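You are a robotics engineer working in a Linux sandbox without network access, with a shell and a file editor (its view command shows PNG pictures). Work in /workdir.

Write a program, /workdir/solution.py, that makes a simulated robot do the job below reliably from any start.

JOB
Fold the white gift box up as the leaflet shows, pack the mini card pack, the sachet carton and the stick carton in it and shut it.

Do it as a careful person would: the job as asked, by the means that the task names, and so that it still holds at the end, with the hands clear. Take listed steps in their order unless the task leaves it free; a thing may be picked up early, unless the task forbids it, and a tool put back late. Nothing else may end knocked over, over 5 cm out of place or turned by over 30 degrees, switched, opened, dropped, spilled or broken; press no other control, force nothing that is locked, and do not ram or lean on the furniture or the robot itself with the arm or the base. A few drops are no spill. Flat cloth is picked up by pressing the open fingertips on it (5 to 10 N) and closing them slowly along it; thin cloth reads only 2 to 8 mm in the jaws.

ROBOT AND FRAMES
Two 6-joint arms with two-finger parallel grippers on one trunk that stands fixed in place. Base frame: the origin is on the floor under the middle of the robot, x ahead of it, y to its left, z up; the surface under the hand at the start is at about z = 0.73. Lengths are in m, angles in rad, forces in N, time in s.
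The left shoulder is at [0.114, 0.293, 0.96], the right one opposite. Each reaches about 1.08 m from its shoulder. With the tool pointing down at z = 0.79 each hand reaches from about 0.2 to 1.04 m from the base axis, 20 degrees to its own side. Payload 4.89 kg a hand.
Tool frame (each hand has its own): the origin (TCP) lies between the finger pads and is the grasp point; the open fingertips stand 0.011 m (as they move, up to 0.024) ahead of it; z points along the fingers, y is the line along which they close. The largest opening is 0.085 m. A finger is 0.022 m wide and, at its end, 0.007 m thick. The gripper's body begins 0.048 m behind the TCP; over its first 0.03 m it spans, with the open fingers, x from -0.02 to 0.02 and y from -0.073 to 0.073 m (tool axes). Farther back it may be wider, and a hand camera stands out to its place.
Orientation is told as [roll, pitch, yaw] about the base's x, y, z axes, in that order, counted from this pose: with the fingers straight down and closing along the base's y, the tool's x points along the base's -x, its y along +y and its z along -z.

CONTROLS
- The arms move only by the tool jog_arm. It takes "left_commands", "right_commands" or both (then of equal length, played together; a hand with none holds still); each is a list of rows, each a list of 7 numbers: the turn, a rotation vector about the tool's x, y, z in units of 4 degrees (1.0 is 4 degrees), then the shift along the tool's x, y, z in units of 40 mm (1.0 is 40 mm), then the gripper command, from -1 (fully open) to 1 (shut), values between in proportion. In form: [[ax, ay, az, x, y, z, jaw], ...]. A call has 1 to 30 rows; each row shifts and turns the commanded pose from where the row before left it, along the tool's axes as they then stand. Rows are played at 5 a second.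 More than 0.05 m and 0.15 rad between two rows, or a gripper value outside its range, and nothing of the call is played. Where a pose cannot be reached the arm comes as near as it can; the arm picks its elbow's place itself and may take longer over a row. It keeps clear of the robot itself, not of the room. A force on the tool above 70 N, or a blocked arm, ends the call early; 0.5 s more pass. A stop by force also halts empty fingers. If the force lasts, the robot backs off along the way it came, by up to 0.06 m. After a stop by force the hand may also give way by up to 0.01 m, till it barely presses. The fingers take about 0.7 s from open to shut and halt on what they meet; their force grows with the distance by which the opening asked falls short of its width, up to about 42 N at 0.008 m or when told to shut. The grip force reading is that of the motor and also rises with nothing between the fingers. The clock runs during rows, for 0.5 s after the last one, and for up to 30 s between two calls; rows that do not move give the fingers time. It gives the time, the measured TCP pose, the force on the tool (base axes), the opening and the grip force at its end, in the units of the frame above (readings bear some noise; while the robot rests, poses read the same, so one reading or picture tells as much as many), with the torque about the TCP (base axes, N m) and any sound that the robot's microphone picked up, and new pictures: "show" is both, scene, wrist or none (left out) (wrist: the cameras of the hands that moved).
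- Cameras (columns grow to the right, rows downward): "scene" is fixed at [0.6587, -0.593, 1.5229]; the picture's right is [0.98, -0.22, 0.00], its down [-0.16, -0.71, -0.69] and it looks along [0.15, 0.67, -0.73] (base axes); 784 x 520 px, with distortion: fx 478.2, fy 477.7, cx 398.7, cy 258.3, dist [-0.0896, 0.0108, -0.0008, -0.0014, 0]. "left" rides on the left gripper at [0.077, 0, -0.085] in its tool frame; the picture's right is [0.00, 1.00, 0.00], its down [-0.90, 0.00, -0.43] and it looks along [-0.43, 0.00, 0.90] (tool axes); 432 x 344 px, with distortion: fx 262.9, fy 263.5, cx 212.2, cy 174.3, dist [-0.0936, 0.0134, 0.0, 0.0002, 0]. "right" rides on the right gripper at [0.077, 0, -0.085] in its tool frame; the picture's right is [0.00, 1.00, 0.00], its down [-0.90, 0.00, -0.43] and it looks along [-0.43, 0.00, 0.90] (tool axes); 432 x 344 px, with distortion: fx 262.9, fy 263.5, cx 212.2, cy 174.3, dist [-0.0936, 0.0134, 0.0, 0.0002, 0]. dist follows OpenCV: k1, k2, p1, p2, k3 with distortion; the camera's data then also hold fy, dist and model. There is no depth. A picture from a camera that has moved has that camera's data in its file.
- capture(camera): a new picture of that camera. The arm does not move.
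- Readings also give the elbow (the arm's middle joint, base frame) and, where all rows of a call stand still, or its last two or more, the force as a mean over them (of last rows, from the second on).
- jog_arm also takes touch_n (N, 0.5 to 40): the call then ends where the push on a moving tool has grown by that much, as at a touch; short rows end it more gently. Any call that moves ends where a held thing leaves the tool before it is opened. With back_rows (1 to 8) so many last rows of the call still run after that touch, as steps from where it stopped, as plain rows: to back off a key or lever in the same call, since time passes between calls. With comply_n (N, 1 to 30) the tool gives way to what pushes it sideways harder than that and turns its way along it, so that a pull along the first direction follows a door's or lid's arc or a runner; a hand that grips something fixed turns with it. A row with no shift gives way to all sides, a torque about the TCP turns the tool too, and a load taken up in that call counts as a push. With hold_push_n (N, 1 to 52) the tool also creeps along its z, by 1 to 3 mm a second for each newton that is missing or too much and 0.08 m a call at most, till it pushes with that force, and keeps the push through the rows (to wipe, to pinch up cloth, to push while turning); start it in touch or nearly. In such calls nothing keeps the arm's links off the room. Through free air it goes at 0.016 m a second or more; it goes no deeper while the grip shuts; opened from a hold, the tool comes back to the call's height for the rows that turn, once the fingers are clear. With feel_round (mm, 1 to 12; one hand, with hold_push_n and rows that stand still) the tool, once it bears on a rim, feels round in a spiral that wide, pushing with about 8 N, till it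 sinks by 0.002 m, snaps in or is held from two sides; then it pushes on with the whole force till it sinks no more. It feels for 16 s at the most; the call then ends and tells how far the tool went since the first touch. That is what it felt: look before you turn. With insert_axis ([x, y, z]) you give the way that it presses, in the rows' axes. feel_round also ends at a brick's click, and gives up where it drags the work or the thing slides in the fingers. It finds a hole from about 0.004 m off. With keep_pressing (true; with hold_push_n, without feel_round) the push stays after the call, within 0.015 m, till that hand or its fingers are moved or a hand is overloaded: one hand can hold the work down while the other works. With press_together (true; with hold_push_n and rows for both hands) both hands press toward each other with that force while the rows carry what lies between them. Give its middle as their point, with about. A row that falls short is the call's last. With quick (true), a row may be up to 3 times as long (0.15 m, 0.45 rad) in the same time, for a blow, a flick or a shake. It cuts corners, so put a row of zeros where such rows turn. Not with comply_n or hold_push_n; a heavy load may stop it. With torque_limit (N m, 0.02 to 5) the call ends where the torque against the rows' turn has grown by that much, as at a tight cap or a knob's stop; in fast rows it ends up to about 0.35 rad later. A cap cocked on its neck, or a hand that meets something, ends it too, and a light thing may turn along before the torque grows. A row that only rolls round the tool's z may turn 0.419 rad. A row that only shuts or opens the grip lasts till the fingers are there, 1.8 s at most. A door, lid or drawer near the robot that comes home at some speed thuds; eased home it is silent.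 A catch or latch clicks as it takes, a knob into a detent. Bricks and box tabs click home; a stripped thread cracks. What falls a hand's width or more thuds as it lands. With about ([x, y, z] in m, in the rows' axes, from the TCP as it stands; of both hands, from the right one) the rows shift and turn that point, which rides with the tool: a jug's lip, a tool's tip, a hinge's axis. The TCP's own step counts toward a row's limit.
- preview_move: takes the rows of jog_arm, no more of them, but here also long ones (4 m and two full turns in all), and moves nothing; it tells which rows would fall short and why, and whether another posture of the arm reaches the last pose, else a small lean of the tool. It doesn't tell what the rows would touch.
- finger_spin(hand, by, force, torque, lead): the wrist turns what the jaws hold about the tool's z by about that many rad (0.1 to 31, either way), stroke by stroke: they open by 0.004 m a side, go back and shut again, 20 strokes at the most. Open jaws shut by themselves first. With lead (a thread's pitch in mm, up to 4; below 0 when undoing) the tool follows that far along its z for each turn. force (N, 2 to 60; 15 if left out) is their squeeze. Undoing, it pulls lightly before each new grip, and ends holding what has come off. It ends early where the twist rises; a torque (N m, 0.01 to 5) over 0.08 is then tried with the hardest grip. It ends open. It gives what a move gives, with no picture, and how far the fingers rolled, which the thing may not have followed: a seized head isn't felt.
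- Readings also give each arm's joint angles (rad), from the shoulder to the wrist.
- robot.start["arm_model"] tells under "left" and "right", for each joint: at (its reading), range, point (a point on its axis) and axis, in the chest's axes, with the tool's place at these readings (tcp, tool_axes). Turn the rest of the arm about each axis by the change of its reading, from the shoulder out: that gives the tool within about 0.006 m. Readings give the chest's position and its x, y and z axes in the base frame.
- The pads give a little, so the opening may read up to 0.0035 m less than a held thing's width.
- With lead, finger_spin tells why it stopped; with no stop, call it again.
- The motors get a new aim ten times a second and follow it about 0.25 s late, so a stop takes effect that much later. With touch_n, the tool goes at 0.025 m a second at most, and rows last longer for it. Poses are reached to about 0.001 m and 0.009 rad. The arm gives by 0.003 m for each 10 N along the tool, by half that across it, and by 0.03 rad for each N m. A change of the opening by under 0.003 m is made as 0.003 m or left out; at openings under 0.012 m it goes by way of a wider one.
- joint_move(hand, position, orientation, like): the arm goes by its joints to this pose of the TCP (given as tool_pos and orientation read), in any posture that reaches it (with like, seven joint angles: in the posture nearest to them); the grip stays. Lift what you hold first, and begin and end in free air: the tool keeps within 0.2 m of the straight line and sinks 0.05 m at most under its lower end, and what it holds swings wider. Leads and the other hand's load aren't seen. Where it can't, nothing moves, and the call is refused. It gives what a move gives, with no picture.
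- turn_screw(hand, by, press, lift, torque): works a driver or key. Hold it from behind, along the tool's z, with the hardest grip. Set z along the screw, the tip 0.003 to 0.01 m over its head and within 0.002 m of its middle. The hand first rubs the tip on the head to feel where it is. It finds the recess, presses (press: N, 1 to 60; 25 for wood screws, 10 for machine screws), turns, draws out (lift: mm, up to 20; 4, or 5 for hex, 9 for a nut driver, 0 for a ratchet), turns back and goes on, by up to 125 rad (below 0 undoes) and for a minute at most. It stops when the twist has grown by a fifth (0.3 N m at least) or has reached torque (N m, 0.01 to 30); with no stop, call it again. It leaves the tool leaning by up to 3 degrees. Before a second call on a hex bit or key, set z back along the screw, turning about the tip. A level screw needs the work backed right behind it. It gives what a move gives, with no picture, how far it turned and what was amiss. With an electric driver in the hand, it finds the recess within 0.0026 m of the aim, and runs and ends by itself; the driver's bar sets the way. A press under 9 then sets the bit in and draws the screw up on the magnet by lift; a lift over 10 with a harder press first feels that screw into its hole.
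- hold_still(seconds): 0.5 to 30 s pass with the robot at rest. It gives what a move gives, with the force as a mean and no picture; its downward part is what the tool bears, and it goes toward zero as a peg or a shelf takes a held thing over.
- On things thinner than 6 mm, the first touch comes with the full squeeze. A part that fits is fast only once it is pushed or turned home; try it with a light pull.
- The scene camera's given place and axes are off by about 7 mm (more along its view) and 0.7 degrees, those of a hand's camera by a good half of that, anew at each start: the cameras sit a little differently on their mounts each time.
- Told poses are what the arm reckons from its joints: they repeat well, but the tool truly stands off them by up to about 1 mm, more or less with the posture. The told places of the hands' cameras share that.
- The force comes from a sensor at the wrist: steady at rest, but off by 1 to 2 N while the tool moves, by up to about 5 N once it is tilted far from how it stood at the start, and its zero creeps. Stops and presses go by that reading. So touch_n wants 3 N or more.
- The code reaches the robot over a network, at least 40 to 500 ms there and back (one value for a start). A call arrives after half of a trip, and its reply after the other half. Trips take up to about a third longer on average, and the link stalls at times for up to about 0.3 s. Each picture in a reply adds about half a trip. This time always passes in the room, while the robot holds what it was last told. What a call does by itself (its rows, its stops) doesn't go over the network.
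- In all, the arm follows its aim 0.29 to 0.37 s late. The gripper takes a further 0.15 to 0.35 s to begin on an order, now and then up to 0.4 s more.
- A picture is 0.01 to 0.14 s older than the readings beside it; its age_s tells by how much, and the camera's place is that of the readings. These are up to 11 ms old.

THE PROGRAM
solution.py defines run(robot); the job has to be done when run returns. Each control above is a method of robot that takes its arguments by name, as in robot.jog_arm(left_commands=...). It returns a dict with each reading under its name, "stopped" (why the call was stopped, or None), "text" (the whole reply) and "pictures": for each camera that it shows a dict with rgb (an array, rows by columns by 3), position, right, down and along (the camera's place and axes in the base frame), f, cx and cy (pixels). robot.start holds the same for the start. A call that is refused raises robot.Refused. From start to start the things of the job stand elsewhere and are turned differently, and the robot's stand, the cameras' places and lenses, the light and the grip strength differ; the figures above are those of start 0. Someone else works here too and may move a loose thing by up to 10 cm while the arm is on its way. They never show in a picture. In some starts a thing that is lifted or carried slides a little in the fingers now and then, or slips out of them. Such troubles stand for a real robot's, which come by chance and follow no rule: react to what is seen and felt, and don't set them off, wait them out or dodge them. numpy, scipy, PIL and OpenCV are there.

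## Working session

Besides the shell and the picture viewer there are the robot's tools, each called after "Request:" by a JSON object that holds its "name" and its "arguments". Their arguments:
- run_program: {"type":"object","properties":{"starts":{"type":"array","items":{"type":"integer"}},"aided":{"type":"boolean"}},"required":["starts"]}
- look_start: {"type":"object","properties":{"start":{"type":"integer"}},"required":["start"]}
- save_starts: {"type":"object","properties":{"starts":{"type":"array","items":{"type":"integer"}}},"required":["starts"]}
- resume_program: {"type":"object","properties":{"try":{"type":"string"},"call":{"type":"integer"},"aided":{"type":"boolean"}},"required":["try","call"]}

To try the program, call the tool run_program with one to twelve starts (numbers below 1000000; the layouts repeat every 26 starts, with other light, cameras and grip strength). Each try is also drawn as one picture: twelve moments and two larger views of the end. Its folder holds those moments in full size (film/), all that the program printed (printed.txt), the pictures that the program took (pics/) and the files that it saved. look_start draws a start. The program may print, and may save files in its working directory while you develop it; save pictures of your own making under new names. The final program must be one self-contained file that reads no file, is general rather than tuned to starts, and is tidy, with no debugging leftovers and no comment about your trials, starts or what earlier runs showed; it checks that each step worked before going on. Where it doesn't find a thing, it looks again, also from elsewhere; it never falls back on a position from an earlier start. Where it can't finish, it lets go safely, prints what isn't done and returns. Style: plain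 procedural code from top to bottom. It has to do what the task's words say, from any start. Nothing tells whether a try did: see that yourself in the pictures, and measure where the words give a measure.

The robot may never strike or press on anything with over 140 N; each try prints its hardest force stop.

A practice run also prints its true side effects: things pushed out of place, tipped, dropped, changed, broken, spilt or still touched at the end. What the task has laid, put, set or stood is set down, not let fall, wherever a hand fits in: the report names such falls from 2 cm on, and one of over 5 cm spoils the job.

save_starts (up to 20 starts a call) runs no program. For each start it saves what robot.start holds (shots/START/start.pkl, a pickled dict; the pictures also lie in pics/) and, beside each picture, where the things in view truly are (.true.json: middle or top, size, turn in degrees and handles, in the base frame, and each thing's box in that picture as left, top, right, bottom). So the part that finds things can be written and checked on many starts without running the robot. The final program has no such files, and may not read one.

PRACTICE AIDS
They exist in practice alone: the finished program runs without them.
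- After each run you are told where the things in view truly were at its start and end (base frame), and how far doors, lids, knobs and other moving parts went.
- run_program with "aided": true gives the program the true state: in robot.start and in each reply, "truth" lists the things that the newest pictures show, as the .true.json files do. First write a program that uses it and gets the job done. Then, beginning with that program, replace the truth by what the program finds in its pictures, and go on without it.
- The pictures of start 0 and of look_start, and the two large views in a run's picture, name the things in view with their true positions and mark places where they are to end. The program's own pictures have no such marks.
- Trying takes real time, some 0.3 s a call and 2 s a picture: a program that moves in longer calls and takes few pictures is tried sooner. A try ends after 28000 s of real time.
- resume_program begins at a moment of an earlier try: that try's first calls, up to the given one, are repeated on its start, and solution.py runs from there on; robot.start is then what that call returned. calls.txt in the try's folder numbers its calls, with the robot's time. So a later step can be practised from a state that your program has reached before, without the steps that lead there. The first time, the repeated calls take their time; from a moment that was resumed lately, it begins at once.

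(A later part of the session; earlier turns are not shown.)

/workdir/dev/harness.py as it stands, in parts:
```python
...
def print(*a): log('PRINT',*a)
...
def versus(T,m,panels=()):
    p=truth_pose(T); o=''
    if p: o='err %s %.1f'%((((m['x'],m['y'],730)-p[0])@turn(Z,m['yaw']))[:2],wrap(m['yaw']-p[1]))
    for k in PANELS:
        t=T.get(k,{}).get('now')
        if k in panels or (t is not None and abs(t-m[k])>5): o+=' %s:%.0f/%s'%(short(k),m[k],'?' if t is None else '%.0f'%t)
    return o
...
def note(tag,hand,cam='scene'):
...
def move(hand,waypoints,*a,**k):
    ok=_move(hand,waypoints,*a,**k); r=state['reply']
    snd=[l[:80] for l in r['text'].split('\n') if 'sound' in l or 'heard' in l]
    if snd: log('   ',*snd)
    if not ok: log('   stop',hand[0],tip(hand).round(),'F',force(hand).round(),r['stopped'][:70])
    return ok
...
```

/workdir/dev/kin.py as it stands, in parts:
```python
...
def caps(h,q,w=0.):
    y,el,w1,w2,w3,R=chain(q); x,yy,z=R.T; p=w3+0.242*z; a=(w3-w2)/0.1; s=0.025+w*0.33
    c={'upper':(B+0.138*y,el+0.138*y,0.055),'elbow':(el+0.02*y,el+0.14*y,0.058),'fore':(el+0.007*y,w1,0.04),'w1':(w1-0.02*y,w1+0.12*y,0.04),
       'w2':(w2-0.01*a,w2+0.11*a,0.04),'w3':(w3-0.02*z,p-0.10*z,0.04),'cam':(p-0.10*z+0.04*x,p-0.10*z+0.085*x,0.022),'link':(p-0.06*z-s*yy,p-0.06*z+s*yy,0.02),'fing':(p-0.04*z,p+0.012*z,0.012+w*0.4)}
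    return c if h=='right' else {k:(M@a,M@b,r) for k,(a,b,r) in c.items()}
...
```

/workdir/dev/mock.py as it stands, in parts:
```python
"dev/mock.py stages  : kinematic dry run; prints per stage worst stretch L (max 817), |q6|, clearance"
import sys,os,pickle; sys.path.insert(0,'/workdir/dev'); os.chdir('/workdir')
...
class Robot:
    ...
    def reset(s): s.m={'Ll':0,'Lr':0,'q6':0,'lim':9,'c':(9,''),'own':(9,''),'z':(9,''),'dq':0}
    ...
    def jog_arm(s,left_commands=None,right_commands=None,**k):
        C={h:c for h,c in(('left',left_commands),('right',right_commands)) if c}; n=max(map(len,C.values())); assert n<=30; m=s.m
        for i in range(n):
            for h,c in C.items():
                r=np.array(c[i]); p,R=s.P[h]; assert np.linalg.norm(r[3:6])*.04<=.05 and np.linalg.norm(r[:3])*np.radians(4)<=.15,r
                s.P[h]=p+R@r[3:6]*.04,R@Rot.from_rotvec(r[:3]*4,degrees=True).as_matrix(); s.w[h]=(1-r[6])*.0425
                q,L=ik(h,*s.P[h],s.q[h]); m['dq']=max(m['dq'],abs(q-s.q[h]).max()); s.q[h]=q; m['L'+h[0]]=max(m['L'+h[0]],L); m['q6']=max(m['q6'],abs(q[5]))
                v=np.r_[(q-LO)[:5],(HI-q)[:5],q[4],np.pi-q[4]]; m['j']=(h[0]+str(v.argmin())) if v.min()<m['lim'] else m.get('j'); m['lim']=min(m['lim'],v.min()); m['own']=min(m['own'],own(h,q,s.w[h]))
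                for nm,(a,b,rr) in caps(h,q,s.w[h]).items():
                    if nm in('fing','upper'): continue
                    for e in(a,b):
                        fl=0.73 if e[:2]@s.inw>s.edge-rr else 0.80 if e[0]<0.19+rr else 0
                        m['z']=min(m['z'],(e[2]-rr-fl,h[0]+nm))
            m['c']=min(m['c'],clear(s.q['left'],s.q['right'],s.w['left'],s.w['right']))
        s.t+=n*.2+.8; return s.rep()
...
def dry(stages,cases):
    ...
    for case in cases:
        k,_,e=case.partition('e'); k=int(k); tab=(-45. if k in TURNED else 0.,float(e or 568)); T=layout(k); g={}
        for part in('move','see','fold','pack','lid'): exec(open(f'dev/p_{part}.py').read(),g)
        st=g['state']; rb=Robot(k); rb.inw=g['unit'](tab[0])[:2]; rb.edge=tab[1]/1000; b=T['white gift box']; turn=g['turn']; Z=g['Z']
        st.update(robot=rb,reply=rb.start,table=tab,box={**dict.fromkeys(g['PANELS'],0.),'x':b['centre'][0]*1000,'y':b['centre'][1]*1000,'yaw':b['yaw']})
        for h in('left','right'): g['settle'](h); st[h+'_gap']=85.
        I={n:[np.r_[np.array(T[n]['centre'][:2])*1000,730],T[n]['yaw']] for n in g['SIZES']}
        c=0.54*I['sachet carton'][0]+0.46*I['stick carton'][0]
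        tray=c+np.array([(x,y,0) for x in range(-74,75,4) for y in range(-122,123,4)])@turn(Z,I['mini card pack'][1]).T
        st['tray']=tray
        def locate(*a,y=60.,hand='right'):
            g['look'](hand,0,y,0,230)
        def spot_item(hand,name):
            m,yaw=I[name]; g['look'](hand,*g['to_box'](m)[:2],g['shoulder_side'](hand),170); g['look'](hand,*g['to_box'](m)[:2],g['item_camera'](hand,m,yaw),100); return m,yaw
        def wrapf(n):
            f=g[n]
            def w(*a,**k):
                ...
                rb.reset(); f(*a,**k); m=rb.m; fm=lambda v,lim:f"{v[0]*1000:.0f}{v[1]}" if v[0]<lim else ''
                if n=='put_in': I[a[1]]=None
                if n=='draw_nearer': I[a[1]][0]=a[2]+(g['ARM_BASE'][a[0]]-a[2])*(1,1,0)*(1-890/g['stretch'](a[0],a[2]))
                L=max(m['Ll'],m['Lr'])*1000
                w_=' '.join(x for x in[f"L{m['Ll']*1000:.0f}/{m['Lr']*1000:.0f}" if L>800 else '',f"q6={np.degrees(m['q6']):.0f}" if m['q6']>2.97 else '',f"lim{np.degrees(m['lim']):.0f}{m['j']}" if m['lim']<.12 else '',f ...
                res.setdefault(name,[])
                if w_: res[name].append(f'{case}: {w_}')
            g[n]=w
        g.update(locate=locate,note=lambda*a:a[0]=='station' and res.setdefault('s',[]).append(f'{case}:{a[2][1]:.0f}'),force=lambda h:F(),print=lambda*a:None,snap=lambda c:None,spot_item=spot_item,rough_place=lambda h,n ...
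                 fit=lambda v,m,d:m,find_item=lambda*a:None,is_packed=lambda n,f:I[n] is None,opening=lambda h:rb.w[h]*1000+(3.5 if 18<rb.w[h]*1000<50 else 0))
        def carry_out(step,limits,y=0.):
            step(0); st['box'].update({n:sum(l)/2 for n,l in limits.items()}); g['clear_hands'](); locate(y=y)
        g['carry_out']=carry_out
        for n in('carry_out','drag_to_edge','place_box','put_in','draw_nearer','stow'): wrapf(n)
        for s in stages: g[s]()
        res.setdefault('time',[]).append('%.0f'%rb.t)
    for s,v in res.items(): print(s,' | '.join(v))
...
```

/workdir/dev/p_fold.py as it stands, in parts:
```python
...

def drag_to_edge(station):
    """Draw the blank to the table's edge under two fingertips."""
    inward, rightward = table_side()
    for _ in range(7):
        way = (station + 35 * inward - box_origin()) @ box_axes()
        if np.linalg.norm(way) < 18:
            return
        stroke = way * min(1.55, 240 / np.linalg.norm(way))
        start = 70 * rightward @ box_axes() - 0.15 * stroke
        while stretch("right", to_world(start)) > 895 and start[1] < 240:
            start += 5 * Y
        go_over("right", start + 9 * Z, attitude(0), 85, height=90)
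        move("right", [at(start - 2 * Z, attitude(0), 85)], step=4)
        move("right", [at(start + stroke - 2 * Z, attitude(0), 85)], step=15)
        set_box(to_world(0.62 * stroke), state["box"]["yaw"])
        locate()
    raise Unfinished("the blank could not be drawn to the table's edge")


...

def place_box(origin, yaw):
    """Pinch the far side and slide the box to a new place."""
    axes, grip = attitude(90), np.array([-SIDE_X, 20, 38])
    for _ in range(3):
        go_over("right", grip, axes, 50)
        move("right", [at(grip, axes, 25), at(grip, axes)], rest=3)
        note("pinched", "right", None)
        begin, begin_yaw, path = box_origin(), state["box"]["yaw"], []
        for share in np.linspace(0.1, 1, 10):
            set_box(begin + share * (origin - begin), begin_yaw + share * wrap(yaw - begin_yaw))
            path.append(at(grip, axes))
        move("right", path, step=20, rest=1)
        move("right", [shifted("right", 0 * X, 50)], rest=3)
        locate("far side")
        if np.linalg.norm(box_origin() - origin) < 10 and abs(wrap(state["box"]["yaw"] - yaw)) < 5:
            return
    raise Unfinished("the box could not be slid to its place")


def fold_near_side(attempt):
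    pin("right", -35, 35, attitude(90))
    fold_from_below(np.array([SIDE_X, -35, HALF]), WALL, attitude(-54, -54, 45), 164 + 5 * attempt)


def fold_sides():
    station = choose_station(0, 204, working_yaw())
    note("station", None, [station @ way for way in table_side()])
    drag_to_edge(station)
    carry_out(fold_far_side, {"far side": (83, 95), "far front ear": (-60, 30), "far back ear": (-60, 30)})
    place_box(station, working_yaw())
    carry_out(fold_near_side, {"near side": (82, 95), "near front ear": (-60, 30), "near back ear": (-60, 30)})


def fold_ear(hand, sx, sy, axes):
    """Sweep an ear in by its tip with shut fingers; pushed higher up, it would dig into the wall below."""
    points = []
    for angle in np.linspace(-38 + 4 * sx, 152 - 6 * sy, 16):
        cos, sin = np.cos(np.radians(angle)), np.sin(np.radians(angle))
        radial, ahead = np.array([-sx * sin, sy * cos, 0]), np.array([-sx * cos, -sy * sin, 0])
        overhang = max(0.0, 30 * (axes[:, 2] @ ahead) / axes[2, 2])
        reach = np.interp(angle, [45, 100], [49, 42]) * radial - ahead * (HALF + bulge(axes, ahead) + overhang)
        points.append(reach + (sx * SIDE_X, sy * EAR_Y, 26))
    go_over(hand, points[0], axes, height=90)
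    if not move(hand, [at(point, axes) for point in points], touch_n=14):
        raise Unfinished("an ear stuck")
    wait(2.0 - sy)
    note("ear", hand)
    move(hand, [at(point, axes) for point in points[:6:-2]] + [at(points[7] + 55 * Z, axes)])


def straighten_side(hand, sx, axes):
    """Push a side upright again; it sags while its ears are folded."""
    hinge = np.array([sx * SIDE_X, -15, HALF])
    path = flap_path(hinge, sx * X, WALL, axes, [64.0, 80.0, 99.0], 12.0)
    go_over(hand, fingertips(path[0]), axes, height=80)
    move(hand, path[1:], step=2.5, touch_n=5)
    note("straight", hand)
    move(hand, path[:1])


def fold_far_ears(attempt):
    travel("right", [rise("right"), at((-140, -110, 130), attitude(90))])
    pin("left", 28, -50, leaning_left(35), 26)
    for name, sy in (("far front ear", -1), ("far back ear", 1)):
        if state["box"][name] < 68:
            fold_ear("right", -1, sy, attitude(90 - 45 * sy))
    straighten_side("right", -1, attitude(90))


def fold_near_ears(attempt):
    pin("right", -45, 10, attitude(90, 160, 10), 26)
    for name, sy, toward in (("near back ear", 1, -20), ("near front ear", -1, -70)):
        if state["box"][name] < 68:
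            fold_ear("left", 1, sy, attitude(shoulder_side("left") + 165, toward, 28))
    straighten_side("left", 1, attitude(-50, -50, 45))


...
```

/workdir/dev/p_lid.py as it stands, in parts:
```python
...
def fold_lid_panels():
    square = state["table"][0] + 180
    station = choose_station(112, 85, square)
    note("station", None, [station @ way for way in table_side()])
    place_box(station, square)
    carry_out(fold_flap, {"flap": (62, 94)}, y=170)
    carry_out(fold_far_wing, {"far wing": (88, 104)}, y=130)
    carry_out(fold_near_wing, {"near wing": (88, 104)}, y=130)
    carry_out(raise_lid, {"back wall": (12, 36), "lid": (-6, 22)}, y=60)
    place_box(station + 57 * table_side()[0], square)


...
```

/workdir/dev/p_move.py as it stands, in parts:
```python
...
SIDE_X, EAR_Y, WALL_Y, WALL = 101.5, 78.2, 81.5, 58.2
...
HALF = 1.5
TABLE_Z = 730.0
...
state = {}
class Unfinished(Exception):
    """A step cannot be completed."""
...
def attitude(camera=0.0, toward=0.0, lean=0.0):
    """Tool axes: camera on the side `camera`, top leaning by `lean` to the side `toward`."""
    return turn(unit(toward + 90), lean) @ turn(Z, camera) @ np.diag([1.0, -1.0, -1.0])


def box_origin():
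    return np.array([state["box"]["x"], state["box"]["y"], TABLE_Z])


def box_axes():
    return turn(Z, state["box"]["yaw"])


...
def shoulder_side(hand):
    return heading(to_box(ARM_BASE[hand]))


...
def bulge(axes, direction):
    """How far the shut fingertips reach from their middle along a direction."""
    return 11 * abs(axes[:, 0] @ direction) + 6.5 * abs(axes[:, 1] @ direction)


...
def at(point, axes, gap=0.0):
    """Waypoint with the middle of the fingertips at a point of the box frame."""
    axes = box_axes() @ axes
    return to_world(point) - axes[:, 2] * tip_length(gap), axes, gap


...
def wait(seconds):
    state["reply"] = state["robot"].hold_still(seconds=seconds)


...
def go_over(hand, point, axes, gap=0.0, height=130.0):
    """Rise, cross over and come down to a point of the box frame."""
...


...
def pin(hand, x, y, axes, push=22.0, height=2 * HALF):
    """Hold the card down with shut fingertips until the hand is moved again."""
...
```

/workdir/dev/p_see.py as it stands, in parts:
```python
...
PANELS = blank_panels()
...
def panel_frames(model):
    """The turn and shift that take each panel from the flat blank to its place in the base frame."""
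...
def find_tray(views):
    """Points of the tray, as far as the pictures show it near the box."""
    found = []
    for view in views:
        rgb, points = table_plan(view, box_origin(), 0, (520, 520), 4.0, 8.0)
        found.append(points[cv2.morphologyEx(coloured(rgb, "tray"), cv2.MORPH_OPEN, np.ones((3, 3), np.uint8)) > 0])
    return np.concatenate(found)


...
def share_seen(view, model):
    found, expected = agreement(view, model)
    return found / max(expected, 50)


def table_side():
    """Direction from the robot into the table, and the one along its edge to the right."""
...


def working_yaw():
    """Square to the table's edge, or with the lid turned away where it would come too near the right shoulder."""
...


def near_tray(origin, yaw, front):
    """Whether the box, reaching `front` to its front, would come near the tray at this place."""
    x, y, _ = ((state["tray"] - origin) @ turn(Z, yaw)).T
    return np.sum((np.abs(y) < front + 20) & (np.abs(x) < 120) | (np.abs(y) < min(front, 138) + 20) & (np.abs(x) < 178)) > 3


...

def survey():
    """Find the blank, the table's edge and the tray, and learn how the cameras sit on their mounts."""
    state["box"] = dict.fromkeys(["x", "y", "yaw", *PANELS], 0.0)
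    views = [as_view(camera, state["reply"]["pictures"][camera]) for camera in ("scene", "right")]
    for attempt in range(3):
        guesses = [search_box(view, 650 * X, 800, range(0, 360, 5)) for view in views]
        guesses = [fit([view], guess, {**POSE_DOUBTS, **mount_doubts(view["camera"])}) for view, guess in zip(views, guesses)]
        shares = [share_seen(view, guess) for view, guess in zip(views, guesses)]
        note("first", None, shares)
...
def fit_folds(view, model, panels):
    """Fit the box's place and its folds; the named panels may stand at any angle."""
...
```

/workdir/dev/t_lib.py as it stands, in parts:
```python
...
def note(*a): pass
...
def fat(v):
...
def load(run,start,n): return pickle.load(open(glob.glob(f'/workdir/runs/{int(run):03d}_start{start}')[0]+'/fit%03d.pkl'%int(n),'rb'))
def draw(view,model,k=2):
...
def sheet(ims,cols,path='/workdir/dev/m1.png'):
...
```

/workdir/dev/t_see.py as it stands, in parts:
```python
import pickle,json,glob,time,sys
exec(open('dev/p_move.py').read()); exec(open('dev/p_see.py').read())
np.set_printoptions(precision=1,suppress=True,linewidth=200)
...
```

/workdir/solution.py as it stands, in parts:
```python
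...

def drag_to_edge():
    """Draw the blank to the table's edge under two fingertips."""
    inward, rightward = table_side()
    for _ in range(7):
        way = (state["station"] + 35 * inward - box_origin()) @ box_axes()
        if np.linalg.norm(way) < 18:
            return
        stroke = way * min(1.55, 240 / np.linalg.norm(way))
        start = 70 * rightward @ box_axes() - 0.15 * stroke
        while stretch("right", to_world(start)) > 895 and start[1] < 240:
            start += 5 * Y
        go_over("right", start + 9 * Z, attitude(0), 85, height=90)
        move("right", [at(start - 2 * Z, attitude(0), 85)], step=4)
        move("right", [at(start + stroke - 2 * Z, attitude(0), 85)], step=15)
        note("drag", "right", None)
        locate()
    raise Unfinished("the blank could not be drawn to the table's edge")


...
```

```bash
cd /workdir; python - <<'E'
s=open('dev/p_see.py').read()
a=s.index('def near_tray('); b=s.index('def survey(')
s=s[:a]+'''def near_tray(origin, yaw):
    """Whether the box, folded as far as it is, would come near the tray at this place."""
    frames = panel_frames({**state["box"], "x": origin[0], "y": origin[1], "yaw": yaw})
    corners = np.vstack([PANELS[name][1] @ axes.T + shift for name, (axes, shift) in frames.items()])
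    hull = cv2.convexHull(corners[:, :2].astype(np.float32))
    return sum(cv2.pointPolygonTest(hull, (x, y), True) > -18 for x, y, _ in state["tray"]) > 3


def choose_station(inset, leftward, yaw):
    """A place `inset` from the table's edge that both arms reach well and where the box stays clear of the tray."""
    inward, rightward = table_side()
    for along in np.arange(np.interp(state["table"][0], [-45, 0], [-150, 120]) - leftward, 200, 8.0):
        station = (state["table"][1] + inset) * inward + along * rightward + TABLE_Z * Z
        if not near_tray(station, yaw) and not near_tray(0.7 * station + 0.3 * box_origin(), state["box"]["yaw"]):
            break
    note("station", None, [inset, along])
    return station


'''+s[b:]
s=s.replace('''    return np.concatenate(found)
''','''    return np.unique(np.concatenate(found), axis=0)
''')
open('dev/p_see.py','w').write(s)
s=open('dev/p_fold.py').read()
s=s.replace('''def drag_to_edge(station):''','def drag_to_edge():').replace('''    inward, rightward = table_side()
    for _ in range(7):
        way = (station + 35 * inward - box_origin()) @ box_axes()''','''    for _ in range(7):
        way = (choose_station(100, 0, state["box"]["yaw"]) - box_origin()) @ box_axes()''').replace("70 * rightward @","70 * table_side()[1] @")
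s=s.replace('''    station = choose_station(0, 204, working_yaw())
    note("station", None, [station @ way for way in table_side()])
    drag_to_edge(station)
''','''    drag_to_edge()
''').replace('place_box(station, working_yaw())','place_box(65, 0, working_yaw())')
s=s.replace('''def place_box(origin, yaw):
    """Pinch the far side and slide the box to a new place."""
''','''def place_box(inset, leftward, yaw):
    """Pinch the far side and slide the box to a new place."""
    origin = choose_station(inset, leftward, yaw)
''')
s=s.replace('("near back ear", 1, -20)','("near back ear", 1, -55)').replace('pin("right", -45, 10, attitude(90, 160, 10), 26)','pin("right", -55, 10, attitude(90, 170, 14), 26)')
open('dev/p_fold.py','w').write(s)
s=open('dev/p_lid.py').read()
s=s.replace('''    square = state["table"][0] + 180
    station = choose_station(112, 85, square)
    note("station", None, [station @ way for way in table_side()])
    place_box(station, square)
''','''    place_box(65, 112, state["table"][0] + 180)
''').replace('place_box(station + 57 * table_side()[0], square)','place_box(122, 112, state["table"][0] + 180)')
open('dev/p_lid.py','w').write(s)
s=open('dev/mock.py').read()
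s=s.replace("res.setdefault('s',[]).append(f'{case}:{a[2][1]:.0f}')","res.setdefault('s',[]).append(f'{case}:{a[2][0]}/{a[2][1]:.0f}')").replace("range(-74,75,4)","range(-74,75,12)").replace("range(-122,123,4)","range(-122,123,4)")
s=s.replace("st['box'].update({n:sum(l)/2 for n,l in limits.items()})","st['box'].update({n:sum(l)/2 for n,l in limits.items()})")
open('dev/mock.py','w').write(s)
E
cat > dev/mk2 <<'E'
cd /workdir; python dev/mock.py $1 $3 > /tmp/a & python dev/mock.py $2 $3 > /tmp/b; wait; cat /tmp/a /tmp/b | grep :
E
chmod +x dev/mk2; dev/mk2 0,1,1e622 4,20,22
```

```text
s 0:100/120 | 0:100/120 | 0:100/120 | 0:65/120 | 0:65/8 | 0:122/8 | 1:100/-6 | 1:100/-30 | 1:100/-30 | 1:65/-70 | 1:65/-182 | 1:122/-134 | 1e622:100/18 | 1e622:100/18 | 1e622:65/-14 | 1e622:65/-134 | 1e622:122/-94
fold_far_ears 1: 31cam-w3 | 1e622: 33cam-w3
fold_near_ears 1: 33cam-w2 | 1e622: 12w2-upper
s 4:100/-150 | 4:100/-150 | 4:65/-150 | 4:65/-262 | 4:122/-262 | 20:100/2 | 20:100/2 | 20:65/10 | 20:65/-118 | 20:122/-118 | 22:100/-150 | 22:100/-150 | 22:100/-150 | 22:65/-150 | 22:65/-262 | 22:122/-262
fold_near_side 20: -20lw2
fold_far_ears 4: 27cam-w3 | 22: 27cam-w3
fold_near_ears 4: 27cam-w2 | 20: -24w2-upper | 22: 27cam-w2
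fold_flap 20: 35cam-upper
fold_near_wing 20: 17link-upper
draw_nearer 4: L0/807 | 22: L0/809
```

View /workdir/runs/037_start20/film.png

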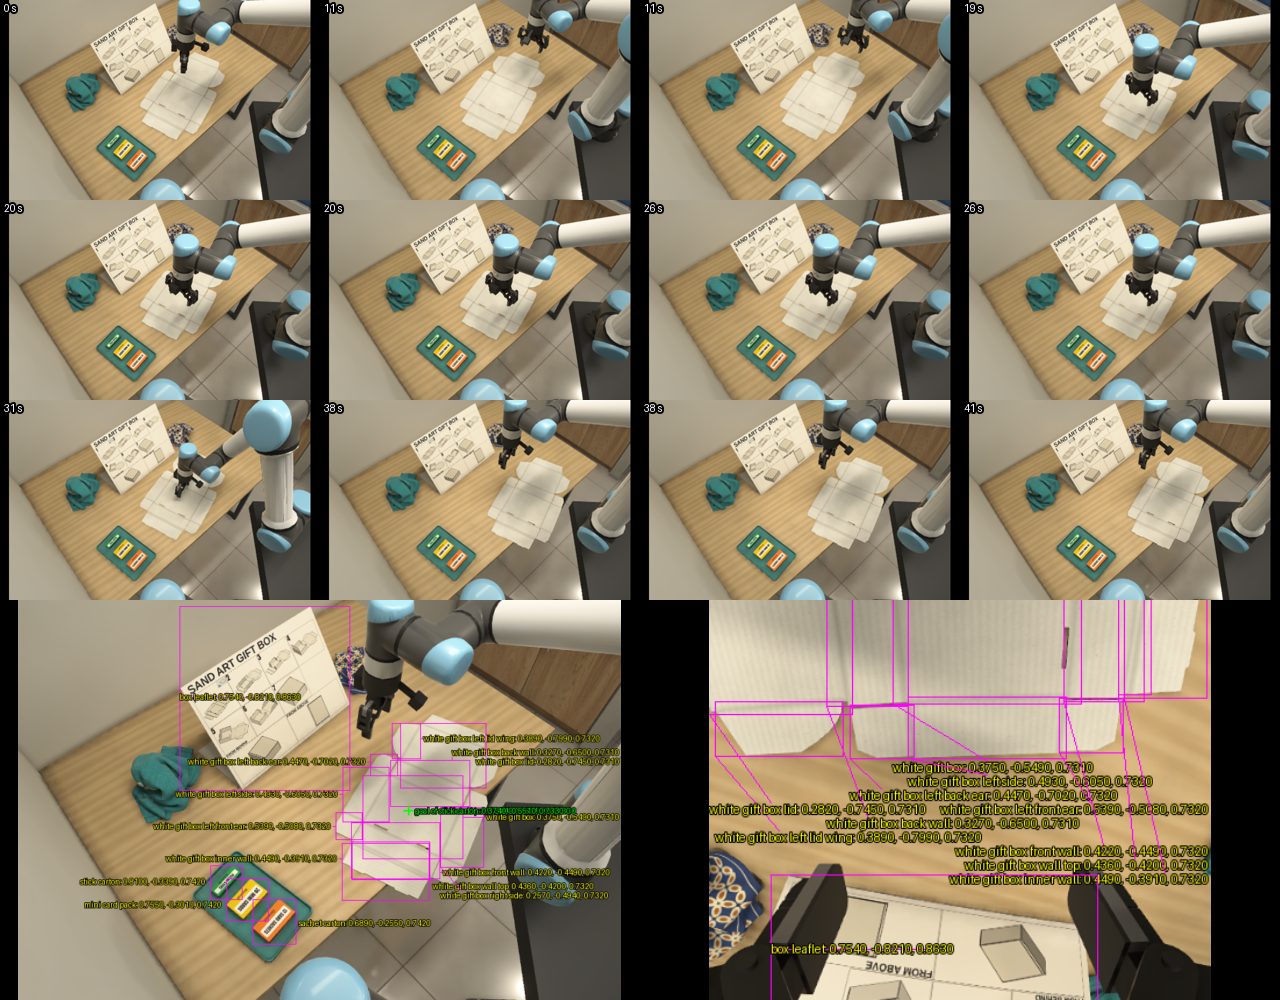

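```bash
cd /workdir; python - <<'E'
s=open('dev/mock.py').read()
s=s.replace('''                        fl=0.73 if e[:2]@s.inw>s.edge-rr else 0.80 if e[0]<0.19+rr else 0
                        m['z']=min(m['z'],(e[2]-rr-fl,h[0]+nm))''','''                        m['z']=min(m['z'],(np.hypot(max(s.edge-e[:2]@s.inw,0),max(e[2]-.73,0))-rr,h[0]+nm+'T'),(np.hypot(max(e[0]-.19,0),max(e[2]-.80,0))-rr,h[0]+nm+'P'))''')
open('dev/mock.py','w').write(s)
s=open('dev/p_fold.py').read()
s=s.replace('''    for name, sy, toward in (("near back ear", 1, -55), ("near front ear", -1, -70)):
        if state["box"][name] < 68:
            fold_ear("left", 1, sy, attitude(shoulder_side("left") + 165, toward, 28))''','''    for name, sy, toward, lean in (("near back ear", 1, -62, 23), ("near front ear", -1, -70, 28)):
        if state["box"][name] < 68:
            fold_ear("left", 1, sy, attitude(shoulder_side("left") + 165, toward, lean))''').replace('min(1.55, 240','min(1.4, 240').replace('0.62 * stroke','0.66 * stroke')
open('dev/p_fold.py','w').write(s)
E
dev/mk2 0,1e622 20,22 fold_sides,fold_ears,fold_front | grep -v '^s'; dev/mk survey,fold_sides,fold_ears,fold_front v=0
```

```text
fold_far_ears 1e622: 33cam-w3
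fold_near_ears 1e622: L816/481 lim4l2 dq29 12w2-upper
fold_near_side 20: -7lw2P
fold_far_ears 22: 27cam-w3
fold_near_ears 20: -22w2-upper | 22: 23cam-w2
lock_front 20: 11lw2P
```

```bash
cd /workdir; cat > /tmp/t.py <<'E'
import sys; sys.path.insert(0,'/workdir/dev')
import mock,numpy as np
from kin import *
np.set_printoptions(precision=0,suppress=True)
J=mock.Robot.jog_arm
def jog(s,**k):
    s.reset(); r=J(s,**k); import inspect
    if s.m['c'][0]<0.01 or s.m['z'][0]<0.005:
        a,b=caps('left',s.q['left']),caps('right',s.q['right'])
        print([f.function for f in inspect.stack()[2:5]],s.m['c'],s.m['z'],'w2',a['w2'][0]*1000,a['w2'][1]*1000,'up',b['upper'][0]*1000,b['upper'][1]*1000)
    return r
mock.Robot.jog_arm=jog
mock.dry(['fold_sides','fold_ears'],['20'])
E
python /tmp/t.py | grep w2 | sed 's/np.float64//g' | cut -c1-220
```

```text
['travel', 'go_over', 'fold_from_below'] ((0.055285712074273304), 'link-upper') ((-0.006582119545696728), 'lw2P') w2 [217. -72. 820.] [ 265. -147.  901.] up [ 132. -302.  960.] [ 256. -377. 1359.]
['travel', 'go_over', 'fold_ear'] ((-0.021882010680887187), 'w2-upper') ((0.04110777873310456), 'llinkP') w2 [ 225. -286.  961.] [ 270. -389. 1005.] up [ 127. -299.  960.] [ 279. -384. 1348.]
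['fold_ear', 'fold_near_ears', 'carry_out'] ((-0.002608651080443114), 'w2-upper') ((0.041107778733104214), 'llinkP') w2 [ 312. -283.  963.] [ 369. -381. 1004.] up [ 127. -299.  960.] [ 279. -384. 1348.]
```

```bash
cd /workdir; python - <<'E'
s=open('dev/p_fold.py').read()
a=s.index('def fold_ear('); b=s.index('def straighten_side(')
s=s[:a]+'''def fold_ear(hand, sx, sy, camera, towards=(0, 0), lean=0.0):
    """Sweep an ear in by its tip with shut fingers; pushed higher up, it would dig into the wall below."""
    path = []
    for angle in np.linspace(-38 + 4 * sx, 152 - 6 * sy, 16):
        axes = attitude(camera, np.interp(angle, [-34, 35], towards), lean)
        cos, sin = np.cos(np.radians(angle)), np.sin(np.radians(angle))
        radial, ahead = np.array([-sx * sin, sy * cos, 0]), np.array([-sx * cos, -sy * sin, 0])
        overhang = max(0.0, 30 * (axes[:, 2] @ ahead) / axes[2, 2])
        reach = np.interp(angle, [45, 100], [49, 42]) * radial - ahead * (HALF + bulge(axes, ahead) + overhang)
        path.append((reach + (sx * SIDE_X, sy * EAR_Y, 26), axes))
    go_over(hand, *path[0], height=90)
    if not move(hand, [at(*pose) for pose in path], touch_n=14):
        raise Unfinished("an ear stuck")
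    wait(2.0 - sy)
    note("ear", hand)
    move(hand, [at(*pose) for pose in path[:6:-2]] + [at(path[7][0] + 55 * Z, axes)])


'''+s[b:]
s=s.replace('fold_ear("right", -1, sy, attitude(90 - 45 * sy))','fold_ear("right", -1, sy, 90 - 45 * sy)')
s=s.replace('''    for name, sy, toward, lean in (("near back ear", 1, -62, 23), ("near front ear", -1, -70, 28)):
        if state["box"][name] < 68:
            fold_ear("left", 1, sy, attitude(shoulder_side("left") + 165, toward, lean))''','''    for name, sy, towards in (("near back ear", 1, (-105, -55)), ("near front ear", -1, (-70, -70))):
        if state["box"][name] < 68:
            fold_ear("left", 1, sy, shoulder_side("left") + 162, towards, 26)''')
s=s.replace('attitude(-54, -54, 45), 164','attitude(-52, -52, 42), 164')
open('dev/p_fold.py','w').write(s)
E
dev/mk2 0,1e622,10 20,22,1 fold_sides,fold_ears,fold_front | grep -v '^s'; dev/mk survey,fold_sides,fold_ears,fold_front v=1
```

```text
fold_far_ears 1e622: 33cam-w3
fold_near_ears 1e622: L802/481 28cam-w1
fold_near_side 20: -1lw2P
fold_far_ears 22: 27cam-w3 | 1: 31cam-w3
fold_near_ears 20: 12w2-upper | 22: 30cam-w2 | 1: 35cam-w2
lock_front 20: 11lw2P
```

```bash
cd /workdir; dev/mk survey,fold_sides,fold_ears,fold_front,fold_lid_panels,pack,shut_box v=1
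```

```text
(no output)
```

Request:
{"name": "run_program", "arguments": {"starts": [0,20,22], "aided": true}}

```text
start 0: the program ran to its end; ended at 213 s after 69 calls; force stops 0; side effects: none; picture: runs/038_start0/film.png
truly, at the start (base frame, m): white gift box middle [0.771, 0.045, 0.731], turned -163.0 degrees; mini card pack middle [0.84, 0.388, 0.742], turned -49.0 degrees; white gift box inside top [0.771, 0.043, 0.733], turned -163.0 degrees; sachet carton middle [0.9, 0.441, 0.742], turned -50.0 degrees; stick carton middle [0.79, 0.344, 0.742], turned -48.0 degrees; white gift box right side middle [0.646, 0.007, 0.731], turned to 0.0 degrees (shut 90.0, open 0.0); white gift box right back ear middle [0.677, -0.096, 0.731], turned to 0.0 degrees (shut 90.0, open 0.0); white gift box right front ear middle [0.615, 0.11, 0.731], turned to -0.0 degrees (shut 90.0, open 0.0); white gift box right lid wing middle [0.719, -0.2, 0.731], turned to 0.0 degrees (shut 90.0, open 0.0); white gift box back wall middle [0.803, -0.062, 0.731], turned to -0.0 degrees (shut 90.0, open 0.0); white gift box front wall middle [0.739, 0.151, 0.731], turned to -0.0 degrees (shut 90.0, open 0.0); white gift box wall top middle [0.73, 0.182, 0.731], turned to -0.0 degrees (shut 90.0, open 0.0); white gift box inner wall middle [0.72, 0.212, 0.731], turned to -0.0 degrees (shut 90.0, open 0.0); white gift box lid middle [0.833, -0.163, 0.731], turned to 0.0 degrees (shut 90.0, open 0.0)
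truly, at the end (base frame, m): white gift box middle [0.669, -0.115, 0.731], turned -159.0 degrees; mini card pack middle [0.84, 0.388, 0.742], turned -49.0 degrees; white gift box inside top [0.669, -0.116, 0.733], turned -159.0 degrees; sachet carton middle [0.9, 0.441, 0.742], turned -50.0 degrees; stick carton middle [0.79, 0.344, 0.742], turned -48.0 degrees; white gift box left side middle [0.761, -0.079, 0.761], turned to 94.9 degrees (shut 90.0, open 0.0); white gift box right front ear middle [0.508, -0.061, 0.732], turned to -0.0 degrees (shut 90.0, open 0.0); white gift box left front ear middle [0.742, 0.022, 0.762], turned to -39.9 degrees (shut 90.0, open 0.0); white gift box left back ear middle [0.815, -0.167, 0.762], turned to -39.8 degrees (shut 90.0, open 0.0); white gift box front wall middle [0.629, -0.012, 0.732], turned to 0.0 degrees (shut 90.0, open 0.0); white gift box back wall middle [0.709, -0.218, 0.732], turned to 0.0 degrees (shut 90.0, open 0.0); white gift box right side middle [0.547, -0.162, 0.732], turned to 0.2 degrees (shut 90.0, open 0.0); white gift box wall top middle [0.617, 0.019, 0.732], turned to -0.0 degrees (shut 90.0, open 0.0); white gift box right back ear middle [0.586, -0.262, 0.732], turned to 0.2 degrees (shut 90.0, open 0.0); white gift box inner wall middle [0.606, 0.048, 0.732], turned to -0.0 degrees (shut 90.0, open 0.0); white gift box lid middle [0.747, -0.317, 0.732], turned to -0.0 degrees (shut 90.0, open 0.0)
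truly, parts that move: white gift box right side turns from 90 (shut) to 0 (open) degrees: 0 at the start, 0 to 0.2 on the way, 0.2 at the end; white gift box right back ear turns from 90 (shut) to 0 (open) degrees: 0 at the start, 0 to 0.2 on the way, 0.2 at the end; white gift box right front ear turns from 90 (shut) to 0 (open) degrees: -0 at the start, -0 to -0 on the way, -0 at the end; white gift box right lid wing turns from 90 (shut) to 0 (open) degrees: 0 at the start, 0 to 0.1 on the way, 0.1 at the end; white gift box back wall turns from 90 (shut) to 0 (open) degrees: -0 at the start, -0 to -0 on the way, 0 at the end; white gift box front wall turns from 90 (shut) to 0 (open) degrees: -0 at the start, -0 to -0 on the way, 0 at the end; white gift box wall top turns from 90 (shut) to 0 (open) degrees: -0 at the start, -0 to -0 on the way, -0 at the end; white gift box inner wall turns from 90 (shut) to 0 (open) degrees: -0 at the start, -0 to -0 on the way, -0 at the end

start 20: the program ran to its end; ended at 206 s after 66 calls; force stops 0; side effects: none; picture: runs/038_start20/film.png
truly, at the start (base frame, m): white gift box middle [0.515, -0.587, 0.731], turned 153.0 degrees; mini card pack middle [0.755, -0.301, 0.742], turned 55.0 degrees; white gift box inside top [0.514, -0.588, 0.733], turned 153.0 degrees; sachet carton middle [0.689, -0.255, 0.742], turned 54.0 degrees; stick carton middle [0.81, -0.339, 0.742], turned 56.0 degrees; white gift box back wall middle [0.464, -0.685, 0.731], turned to -0.0 degrees (shut 90.0, open 0.0); white gift box left side middle [0.631, -0.647, 0.731], turned to 0.0 degrees (shut 90.0, open 0.0); white gift box left back ear middle [0.581, -0.742, 0.731], turned to 0.0 degrees (shut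 90.0, open 0.0); white gift box right side middle [0.399, -0.527, 0.731], turned to 0.0 degrees (shut 90.0, open 0.0); white gift box front wall middle [0.566, -0.488, 0.731], turned to -0.0 degrees (shut 90.0, open 0.0); white gift box right back ear middle [0.35, -0.622, 0.731], turned to 0.0 degrees (shut 90.0, open 0.0); white gift box lid middle [0.415, -0.779, 0.731], turned to 0.0 degrees (shut 90.0, open 0.0); white gift box wall top middle [0.581, -0.46, 0.731], turned to -0.0 degrees (shut 90.0, open 0.0); white gift box left front ear middle [0.68, -0.551, 0.731], turned to -0.0 degrees (shut 90.0, open 0.0); white gift box right front ear middle [0.449, -0.431, 0.731], turned to -0.0 degrees (shut 90.0, open 0.0); white gift box left lid wing middle [0.52, -0.837, 0.731], turned to 0.0 degrees (shut 90.0, open 0.0)
truly, at the end (base frame, m): white gift box middle [0.467, -0.49, 0.731], turned 146.0 degrees; mini card pack middle [0.755, -0.301, 0.742], turned 55.0 degrees; white gift box inside top [0.466, -0.492, 0.733], turned 146.0 degrees; sachet carton middle [0.689, -0.255, 0.742], turned 54.0 degrees; stick carton middle [0.81, -0.339, 0.742], turned 56.0 degrees; white gift box left side middle [0.549, -0.545, 0.761], turned to 95.5 degrees (shut 90.0, open 0.0); white gift box right front ear middle [0.418, -0.328, 0.732], turned to 0.1 degrees (shut 90.0, open 0.0); white gift box left back ear middle [0.51, -0.639, 0.762], turned to -42.0 degrees (shut 90.0, open 0.0); white gift box left front ear middle [0.62, -0.473, 0.762], turned to -42.1 degrees (shut 90.0, open 0.0); white gift box back wall middle [0.405, -0.582, 0.731], turned to 0.0 degrees (shut 90.0, open 0.0); white gift box front wall middle [0.528, -0.398, 0.732], turned to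 0.0 degrees (shut 90.0, open 0.0); white gift box right side middle [0.358, -0.418, 0.732], turned to 0.2 degrees (shut 90.0, open 0.0); white gift box wall top middle [0.546, -0.371, 0.732], turned to 0.0 degrees (shut 90.0, open 0.0); white gift box right back ear middle [0.298, -0.508, 0.732], turned to 0.2 degrees (shut 90.0, open 0.0); white gift box inner wall middle [0.564, -0.345, 0.732], turned to 0.0 degrees (shut 90.0, open 0.0); white gift box lid middle [0.347, -0.67, 0.731], turned to 0.0 degrees (shut 90.0, open 0.0)
truly, parts that move: white gift box back wall turns from 90 (shut) to 0 (open) degrees: -0 at the start, -0 to 0.1 on the way, 0 at the end; white gift box left side turns from 90 (shut) to 0 (open) degrees: 0 at the start, 0 to 160 on the way, 95.5 at the end; white gift box left back ear turns from 90 (shut) to 0 (open) degrees: 0 at the start, -74.8 to 0.3 on the way, -42 at the end; white gift box right side turns from 90 (shut) to 0 (open) degrees: 0 at the start, 0 to 0.3 on the way, 0.2 at the end; white gift box front wall turns from 90 (shut) to 0 (open) degrees: -0 at the start, -0 to -0 on the way, 0 at the end; white gift box right back ear turns from 90 (shut) to 0 (open) degrees: 0 at the start, 0 to 0.2 on the way, 0.2 at the end; white gift box lid turns from 90 (shut) to 0 (open) degrees: 0 at the start, -0.1 to 0 on the way, 0 at the end; white gift box wall top turns from 90 (shut) to 0 (open) degrees: -0 at the start, -0 to -0 on the way, 0 at the end

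start 22: the program ran to its end; ended at 226 s after 73 calls; force stops 0; side effects: none; picture: runs/038_start22/film.png
truly, at the start (base frame, m): white gift box middle [0.756, -0.331, 0.731], turned 134.0 degrees; mini card pack middle [0.932, -0.037, 0.742], turned -39.0 degrees; white gift box inside top [0.755, -0.332, 0.733], turned 134.0 degrees; sachet carton middle [0.983, 0.025, 0.742], turned -40.0 degrees; stick carton middle [0.89, -0.088, 0.742], turned -38.0 degrees; white gift box right back ear middle [0.588, -0.312, 0.731], turned to 0.0 degrees (shut 90.0, open 0.0); white gift box right lid wing middle [0.515, -0.398, 0.731], turned to 0.0 degrees (shut 90.0, open 0.0); white gift box back wall middle [0.677, -0.408, 0.731], turned to -0.0 degrees (shut 90.0, open 0.0); white gift box lid middle [0.601, -0.481, 0.731], turned to 0.0 degrees (shut 90.0, open 0.0); white gift box right side middle [0.666, -0.237, 0.731], turned to 0.0 degrees (shut 90.0, open 0.0); white gift box lid flap middle [0.528, -0.551, 0.731], turned to 0.0 degrees (shut 90.0, open 0.0); white gift box left back ear middle [0.77, -0.5, 0.731], turned to 0.0 degrees (shut 90.0, open 0.0); white gift box left lid wing middle [0.681, -0.569, 0.731], turned to 0.0 degrees (shut 90.0, open 0.0); white gift box right front ear middle [0.743, -0.162, 0.731], turned to -0.0 degrees (shut 90.0, open 0.0); white gift box front wall middle [0.836, -0.254, 0.731], turned to -0.0 degrees (shut 90.0, open 0.0); white gift box left side middle [0.847, -0.425, 0.731], turned to 0.0 degrees (shut 90.0, open 0.0)
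truly, at the end (base frame, m): white gift box middle [0.584, -0.366, 0.731], turned 138.0 degrees; mini card pack middle [0.932, -0.037, 0.742], turned -39.0 degrees; white gift box inside top [0.583, -0.367, 0.733], turned 138.0 degrees; sachet carton middle [0.983, 0.025, 0.742], turned -40.0 degrees; stick carton middle [0.89, -0.088, 0.742], turned -38.0 degrees; white gift box left side middle [0.657, -0.432, 0.761], turned to 95.1 degrees (shut 90.0, open 0.0); white gift box right front ear middle [0.56, -0.198, 0.732], turned to -0.0 degrees (shut 90.0, open 0.0); white gift box left front ear middle [0.739, -0.371, 0.762], turned to -40.7 degrees (shut 90.0, open 0.0); white gift box left back ear middle [0.603, -0.519, 0.762], turned to -40.7 degrees (shut 90.0, open 0.0); white gift box front wall middle [0.658, -0.284, 0.732], turned to 0.0 degrees (shut 90.0, open 0.0); white gift box back wall middle [0.509, -0.448, 0.731], turned to -0.0 degrees (shut 90.0, open 0.0); white gift box right side middle [0.487, -0.278, 0.732], turned to 0.3 degrees (shut 90.0, open 0.0); white gift box wall top middle [0.68, -0.26, 0.732], turned to -0.0 degrees (shut 90.0, open 0.0); white gift box right back ear middle [0.415, -0.358, 0.732], turned to 0.2 degrees (shut 90.0, open 0.0); white gift box inner wall middle [0.701, -0.236, 0.732], turned to -0.0 degrees (shut 90.0, open 0.0); white gift box lid middle [0.438, -0.526, 0.731], turned to 0.0 degrees (shut 90.0, open 0.0)
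truly, parts that move: white gift box right back ear turns from 90 (shut) to 0 (open) degrees: 0 at the start, 0 to 0.2 on the way, 0.2 at the end; white gift box right lid wing turns from 90 (shut) to 0 (open) degrees: 0 at the start, 0 to 0.2 on the way, 0.2 at the end; white gift box back wall turns from 90 (shut) to 0 (open) degrees: -0 at the start, -0 to 0.1 on the way, -0 at the end; white gift box lid turns from 90 (shut) to 0 (open) degrees: 0 at the start, 0 to 0 on the way, 0 at the end; white gift box right side turns from 90 (shut) to 0 (open) degrees: 0 at the start, 0 to 0.3 on the way, 0.3 at the end; white gift box lid flap turns from 90 (shut) to 0 (open) degrees: 0 at the start, 0 to 0 on the way, 0 at the end; white gift box left back ear turns from 90 (shut) to 0 (open) degrees: 0 at the start, -72.6 to 0.2 on the way, -40.7 at the end; white gift box left lid wing turns from 90 (shut) to 0 (open) degrees: 0 at the start, 0 to 0.2 on the way, 0.2 at the end
```

```bash
/workdir/dev/last 3 '==|fit|FAIL|PRINT|AMISS|stop|DONE|stat'
```

```text
#### runs/038_start0
== survey t0 03:52:04 cpu0
== fold_sides t24 03:52:28 cpu11
 station [100.0, 120.0]
 fit2 t36 moved [13.6 -6.1] 4.4 sh0.94 err [0.7 -0.8] 0.2
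 station [100.0, 120.0]
 fit3 t45 moved [0.3 -2.5] 1.0 sh0.91 err [0.9 -0.7] 0.1
 station [100.0, 120.0]
 fit4 t100 moved [1.9 1.2] -1.0 sh0.84 err [1.1 -1.2] 0.1 fs:68/86 ffe:-46/-12 fbe:-15/-12
 AMISS ['far side']
 fit5 t154 moved [-0.3 -0.3] 0.0 sh0.78 err [0.5 -1.1] 0.1 fs:29/92 ffe:-31/-31 fbe:-31/-31
 AMISS ['far side']
 fit6 t207 moved [-0.9 0.7] -0.1 sh0.77 err [0.8 -1.5] 0.1 fs:33/95 ffe:-39/-40 fbe:-39/-40
 AMISS ['far side']
FAIL Unfinished('not in place: far side') ['fold_sides:819', 'carry_out:765']
#### runs/038_start20
== survey t0 03:52:04 cpu0
== fold_sides t25 03:52:27 cpu11
 station [100.0, 10.46]
 fit2 t37 moved [4.2 1.8] -5.6 sh0.92 err [0.4 0.2] 0.1
 station [100.0, 2.46]
 fit3 t92 moved [-0 0.7] -0.6 sh0.79 err [0.6 -0.4] -0.0 fs:21/87 ffe:-15/-18 fbe:-17/-18
 AMISS ['far side']
 fit4 t145 moved [0.1 0.2] -0.2 sh0.85 err [1.2 -0.4] -0.2 fs:65/93 ffe:-15/-35 fbe:-15/-35
 AMISS ['far side']
 fit5 t198 moved [-2.3 -1.2] -0.0 sh0.80 err [0.7 -0.2] -0.0 fs:31/96 ffe:-39/-42 fbe:-40/-42
 AMISS ['far side']
FAIL Unfinished('not in place: far side') ['fold_sides:819', 'carry_out:765']
#### runs/038_start22
== survey t0 03:52:05 cpu1
== fold_sides t25 03:52:28 cpu11
 station [100.0, -148.93]
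 fit2 t40 moved [9.7 -7.1] 3.5 sh0.92 err [1.1 -1.6] -0.1
 station [100.0, -148.93]
 fit3 t50 moved [-1.1 -3.8] 0.7 sh0.88 err [0.4 -1.4] -0.1
 station [100.0, -148.93]
 fit4 t110 moved [0.8 -0.1] -0.7 sh0.87 err [1.2 -1.7] -0.2 fs:65/88 ffe:-46/-18 fbe:-15/-18
 AMISS ['far side']
 fit5 t164 moved [-0.4 0.9] 0.1 sh0.76 err [1 -1.8] -0.1 fs:28/93 ffe:-35/-34 fbe:-31/-34
 AMISS ['far side']
 fit6 t218 moved [-0.8 0.5] -0.1 sh0.76 err [0.9 -2] -0.1 fs:31/95 ffe:-39/-41 fbe:-39/-41
 AMISS ['far side']
FAIL Unfinished('not in place: far side') ['fold_sides:819', 'carry_out:765']
```

```bash
cd /workdir; cat > dev/t_fit.py <<'E'
"t_fit run:start:n ... ; draws truth-angle model | refit"
exec(open('/workdir/dev/t_lib.py').read()); ims=[]
for a in sys.argv[1:]:
    _,v,panels,b,m=load(*a.split(':')); v=fat(v); state['box']=b
    t=time.time(); m=fit_folds(v,b,panels); print(a,'sh%.2f'%share_seen(v,m),versus(v['T'],m,panels),'%.1fs'%(time.time()-t))
    ims.append(draw(v,{**m,**{k:v['T'][k]['now'] for k in PANELS if 'now' in v['T'].get(k,{})}}))
sheet(ims,2 if len(ims)<5 else 3)
E
python dev/t_fit.py 38:0:4 38:20:3
```

```text
38:0:4 sh0.84 err [ 1.1 -1.2] 0.1 fs:68/86 ffe:-46/-12 fbe:-15/-12 5.1s
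38:20:3 sh0.79 err [ 0.6 -0.4] -0.0 fs:21/87 ffe:-15/-18 fbe:-17/-18 5.2s
```

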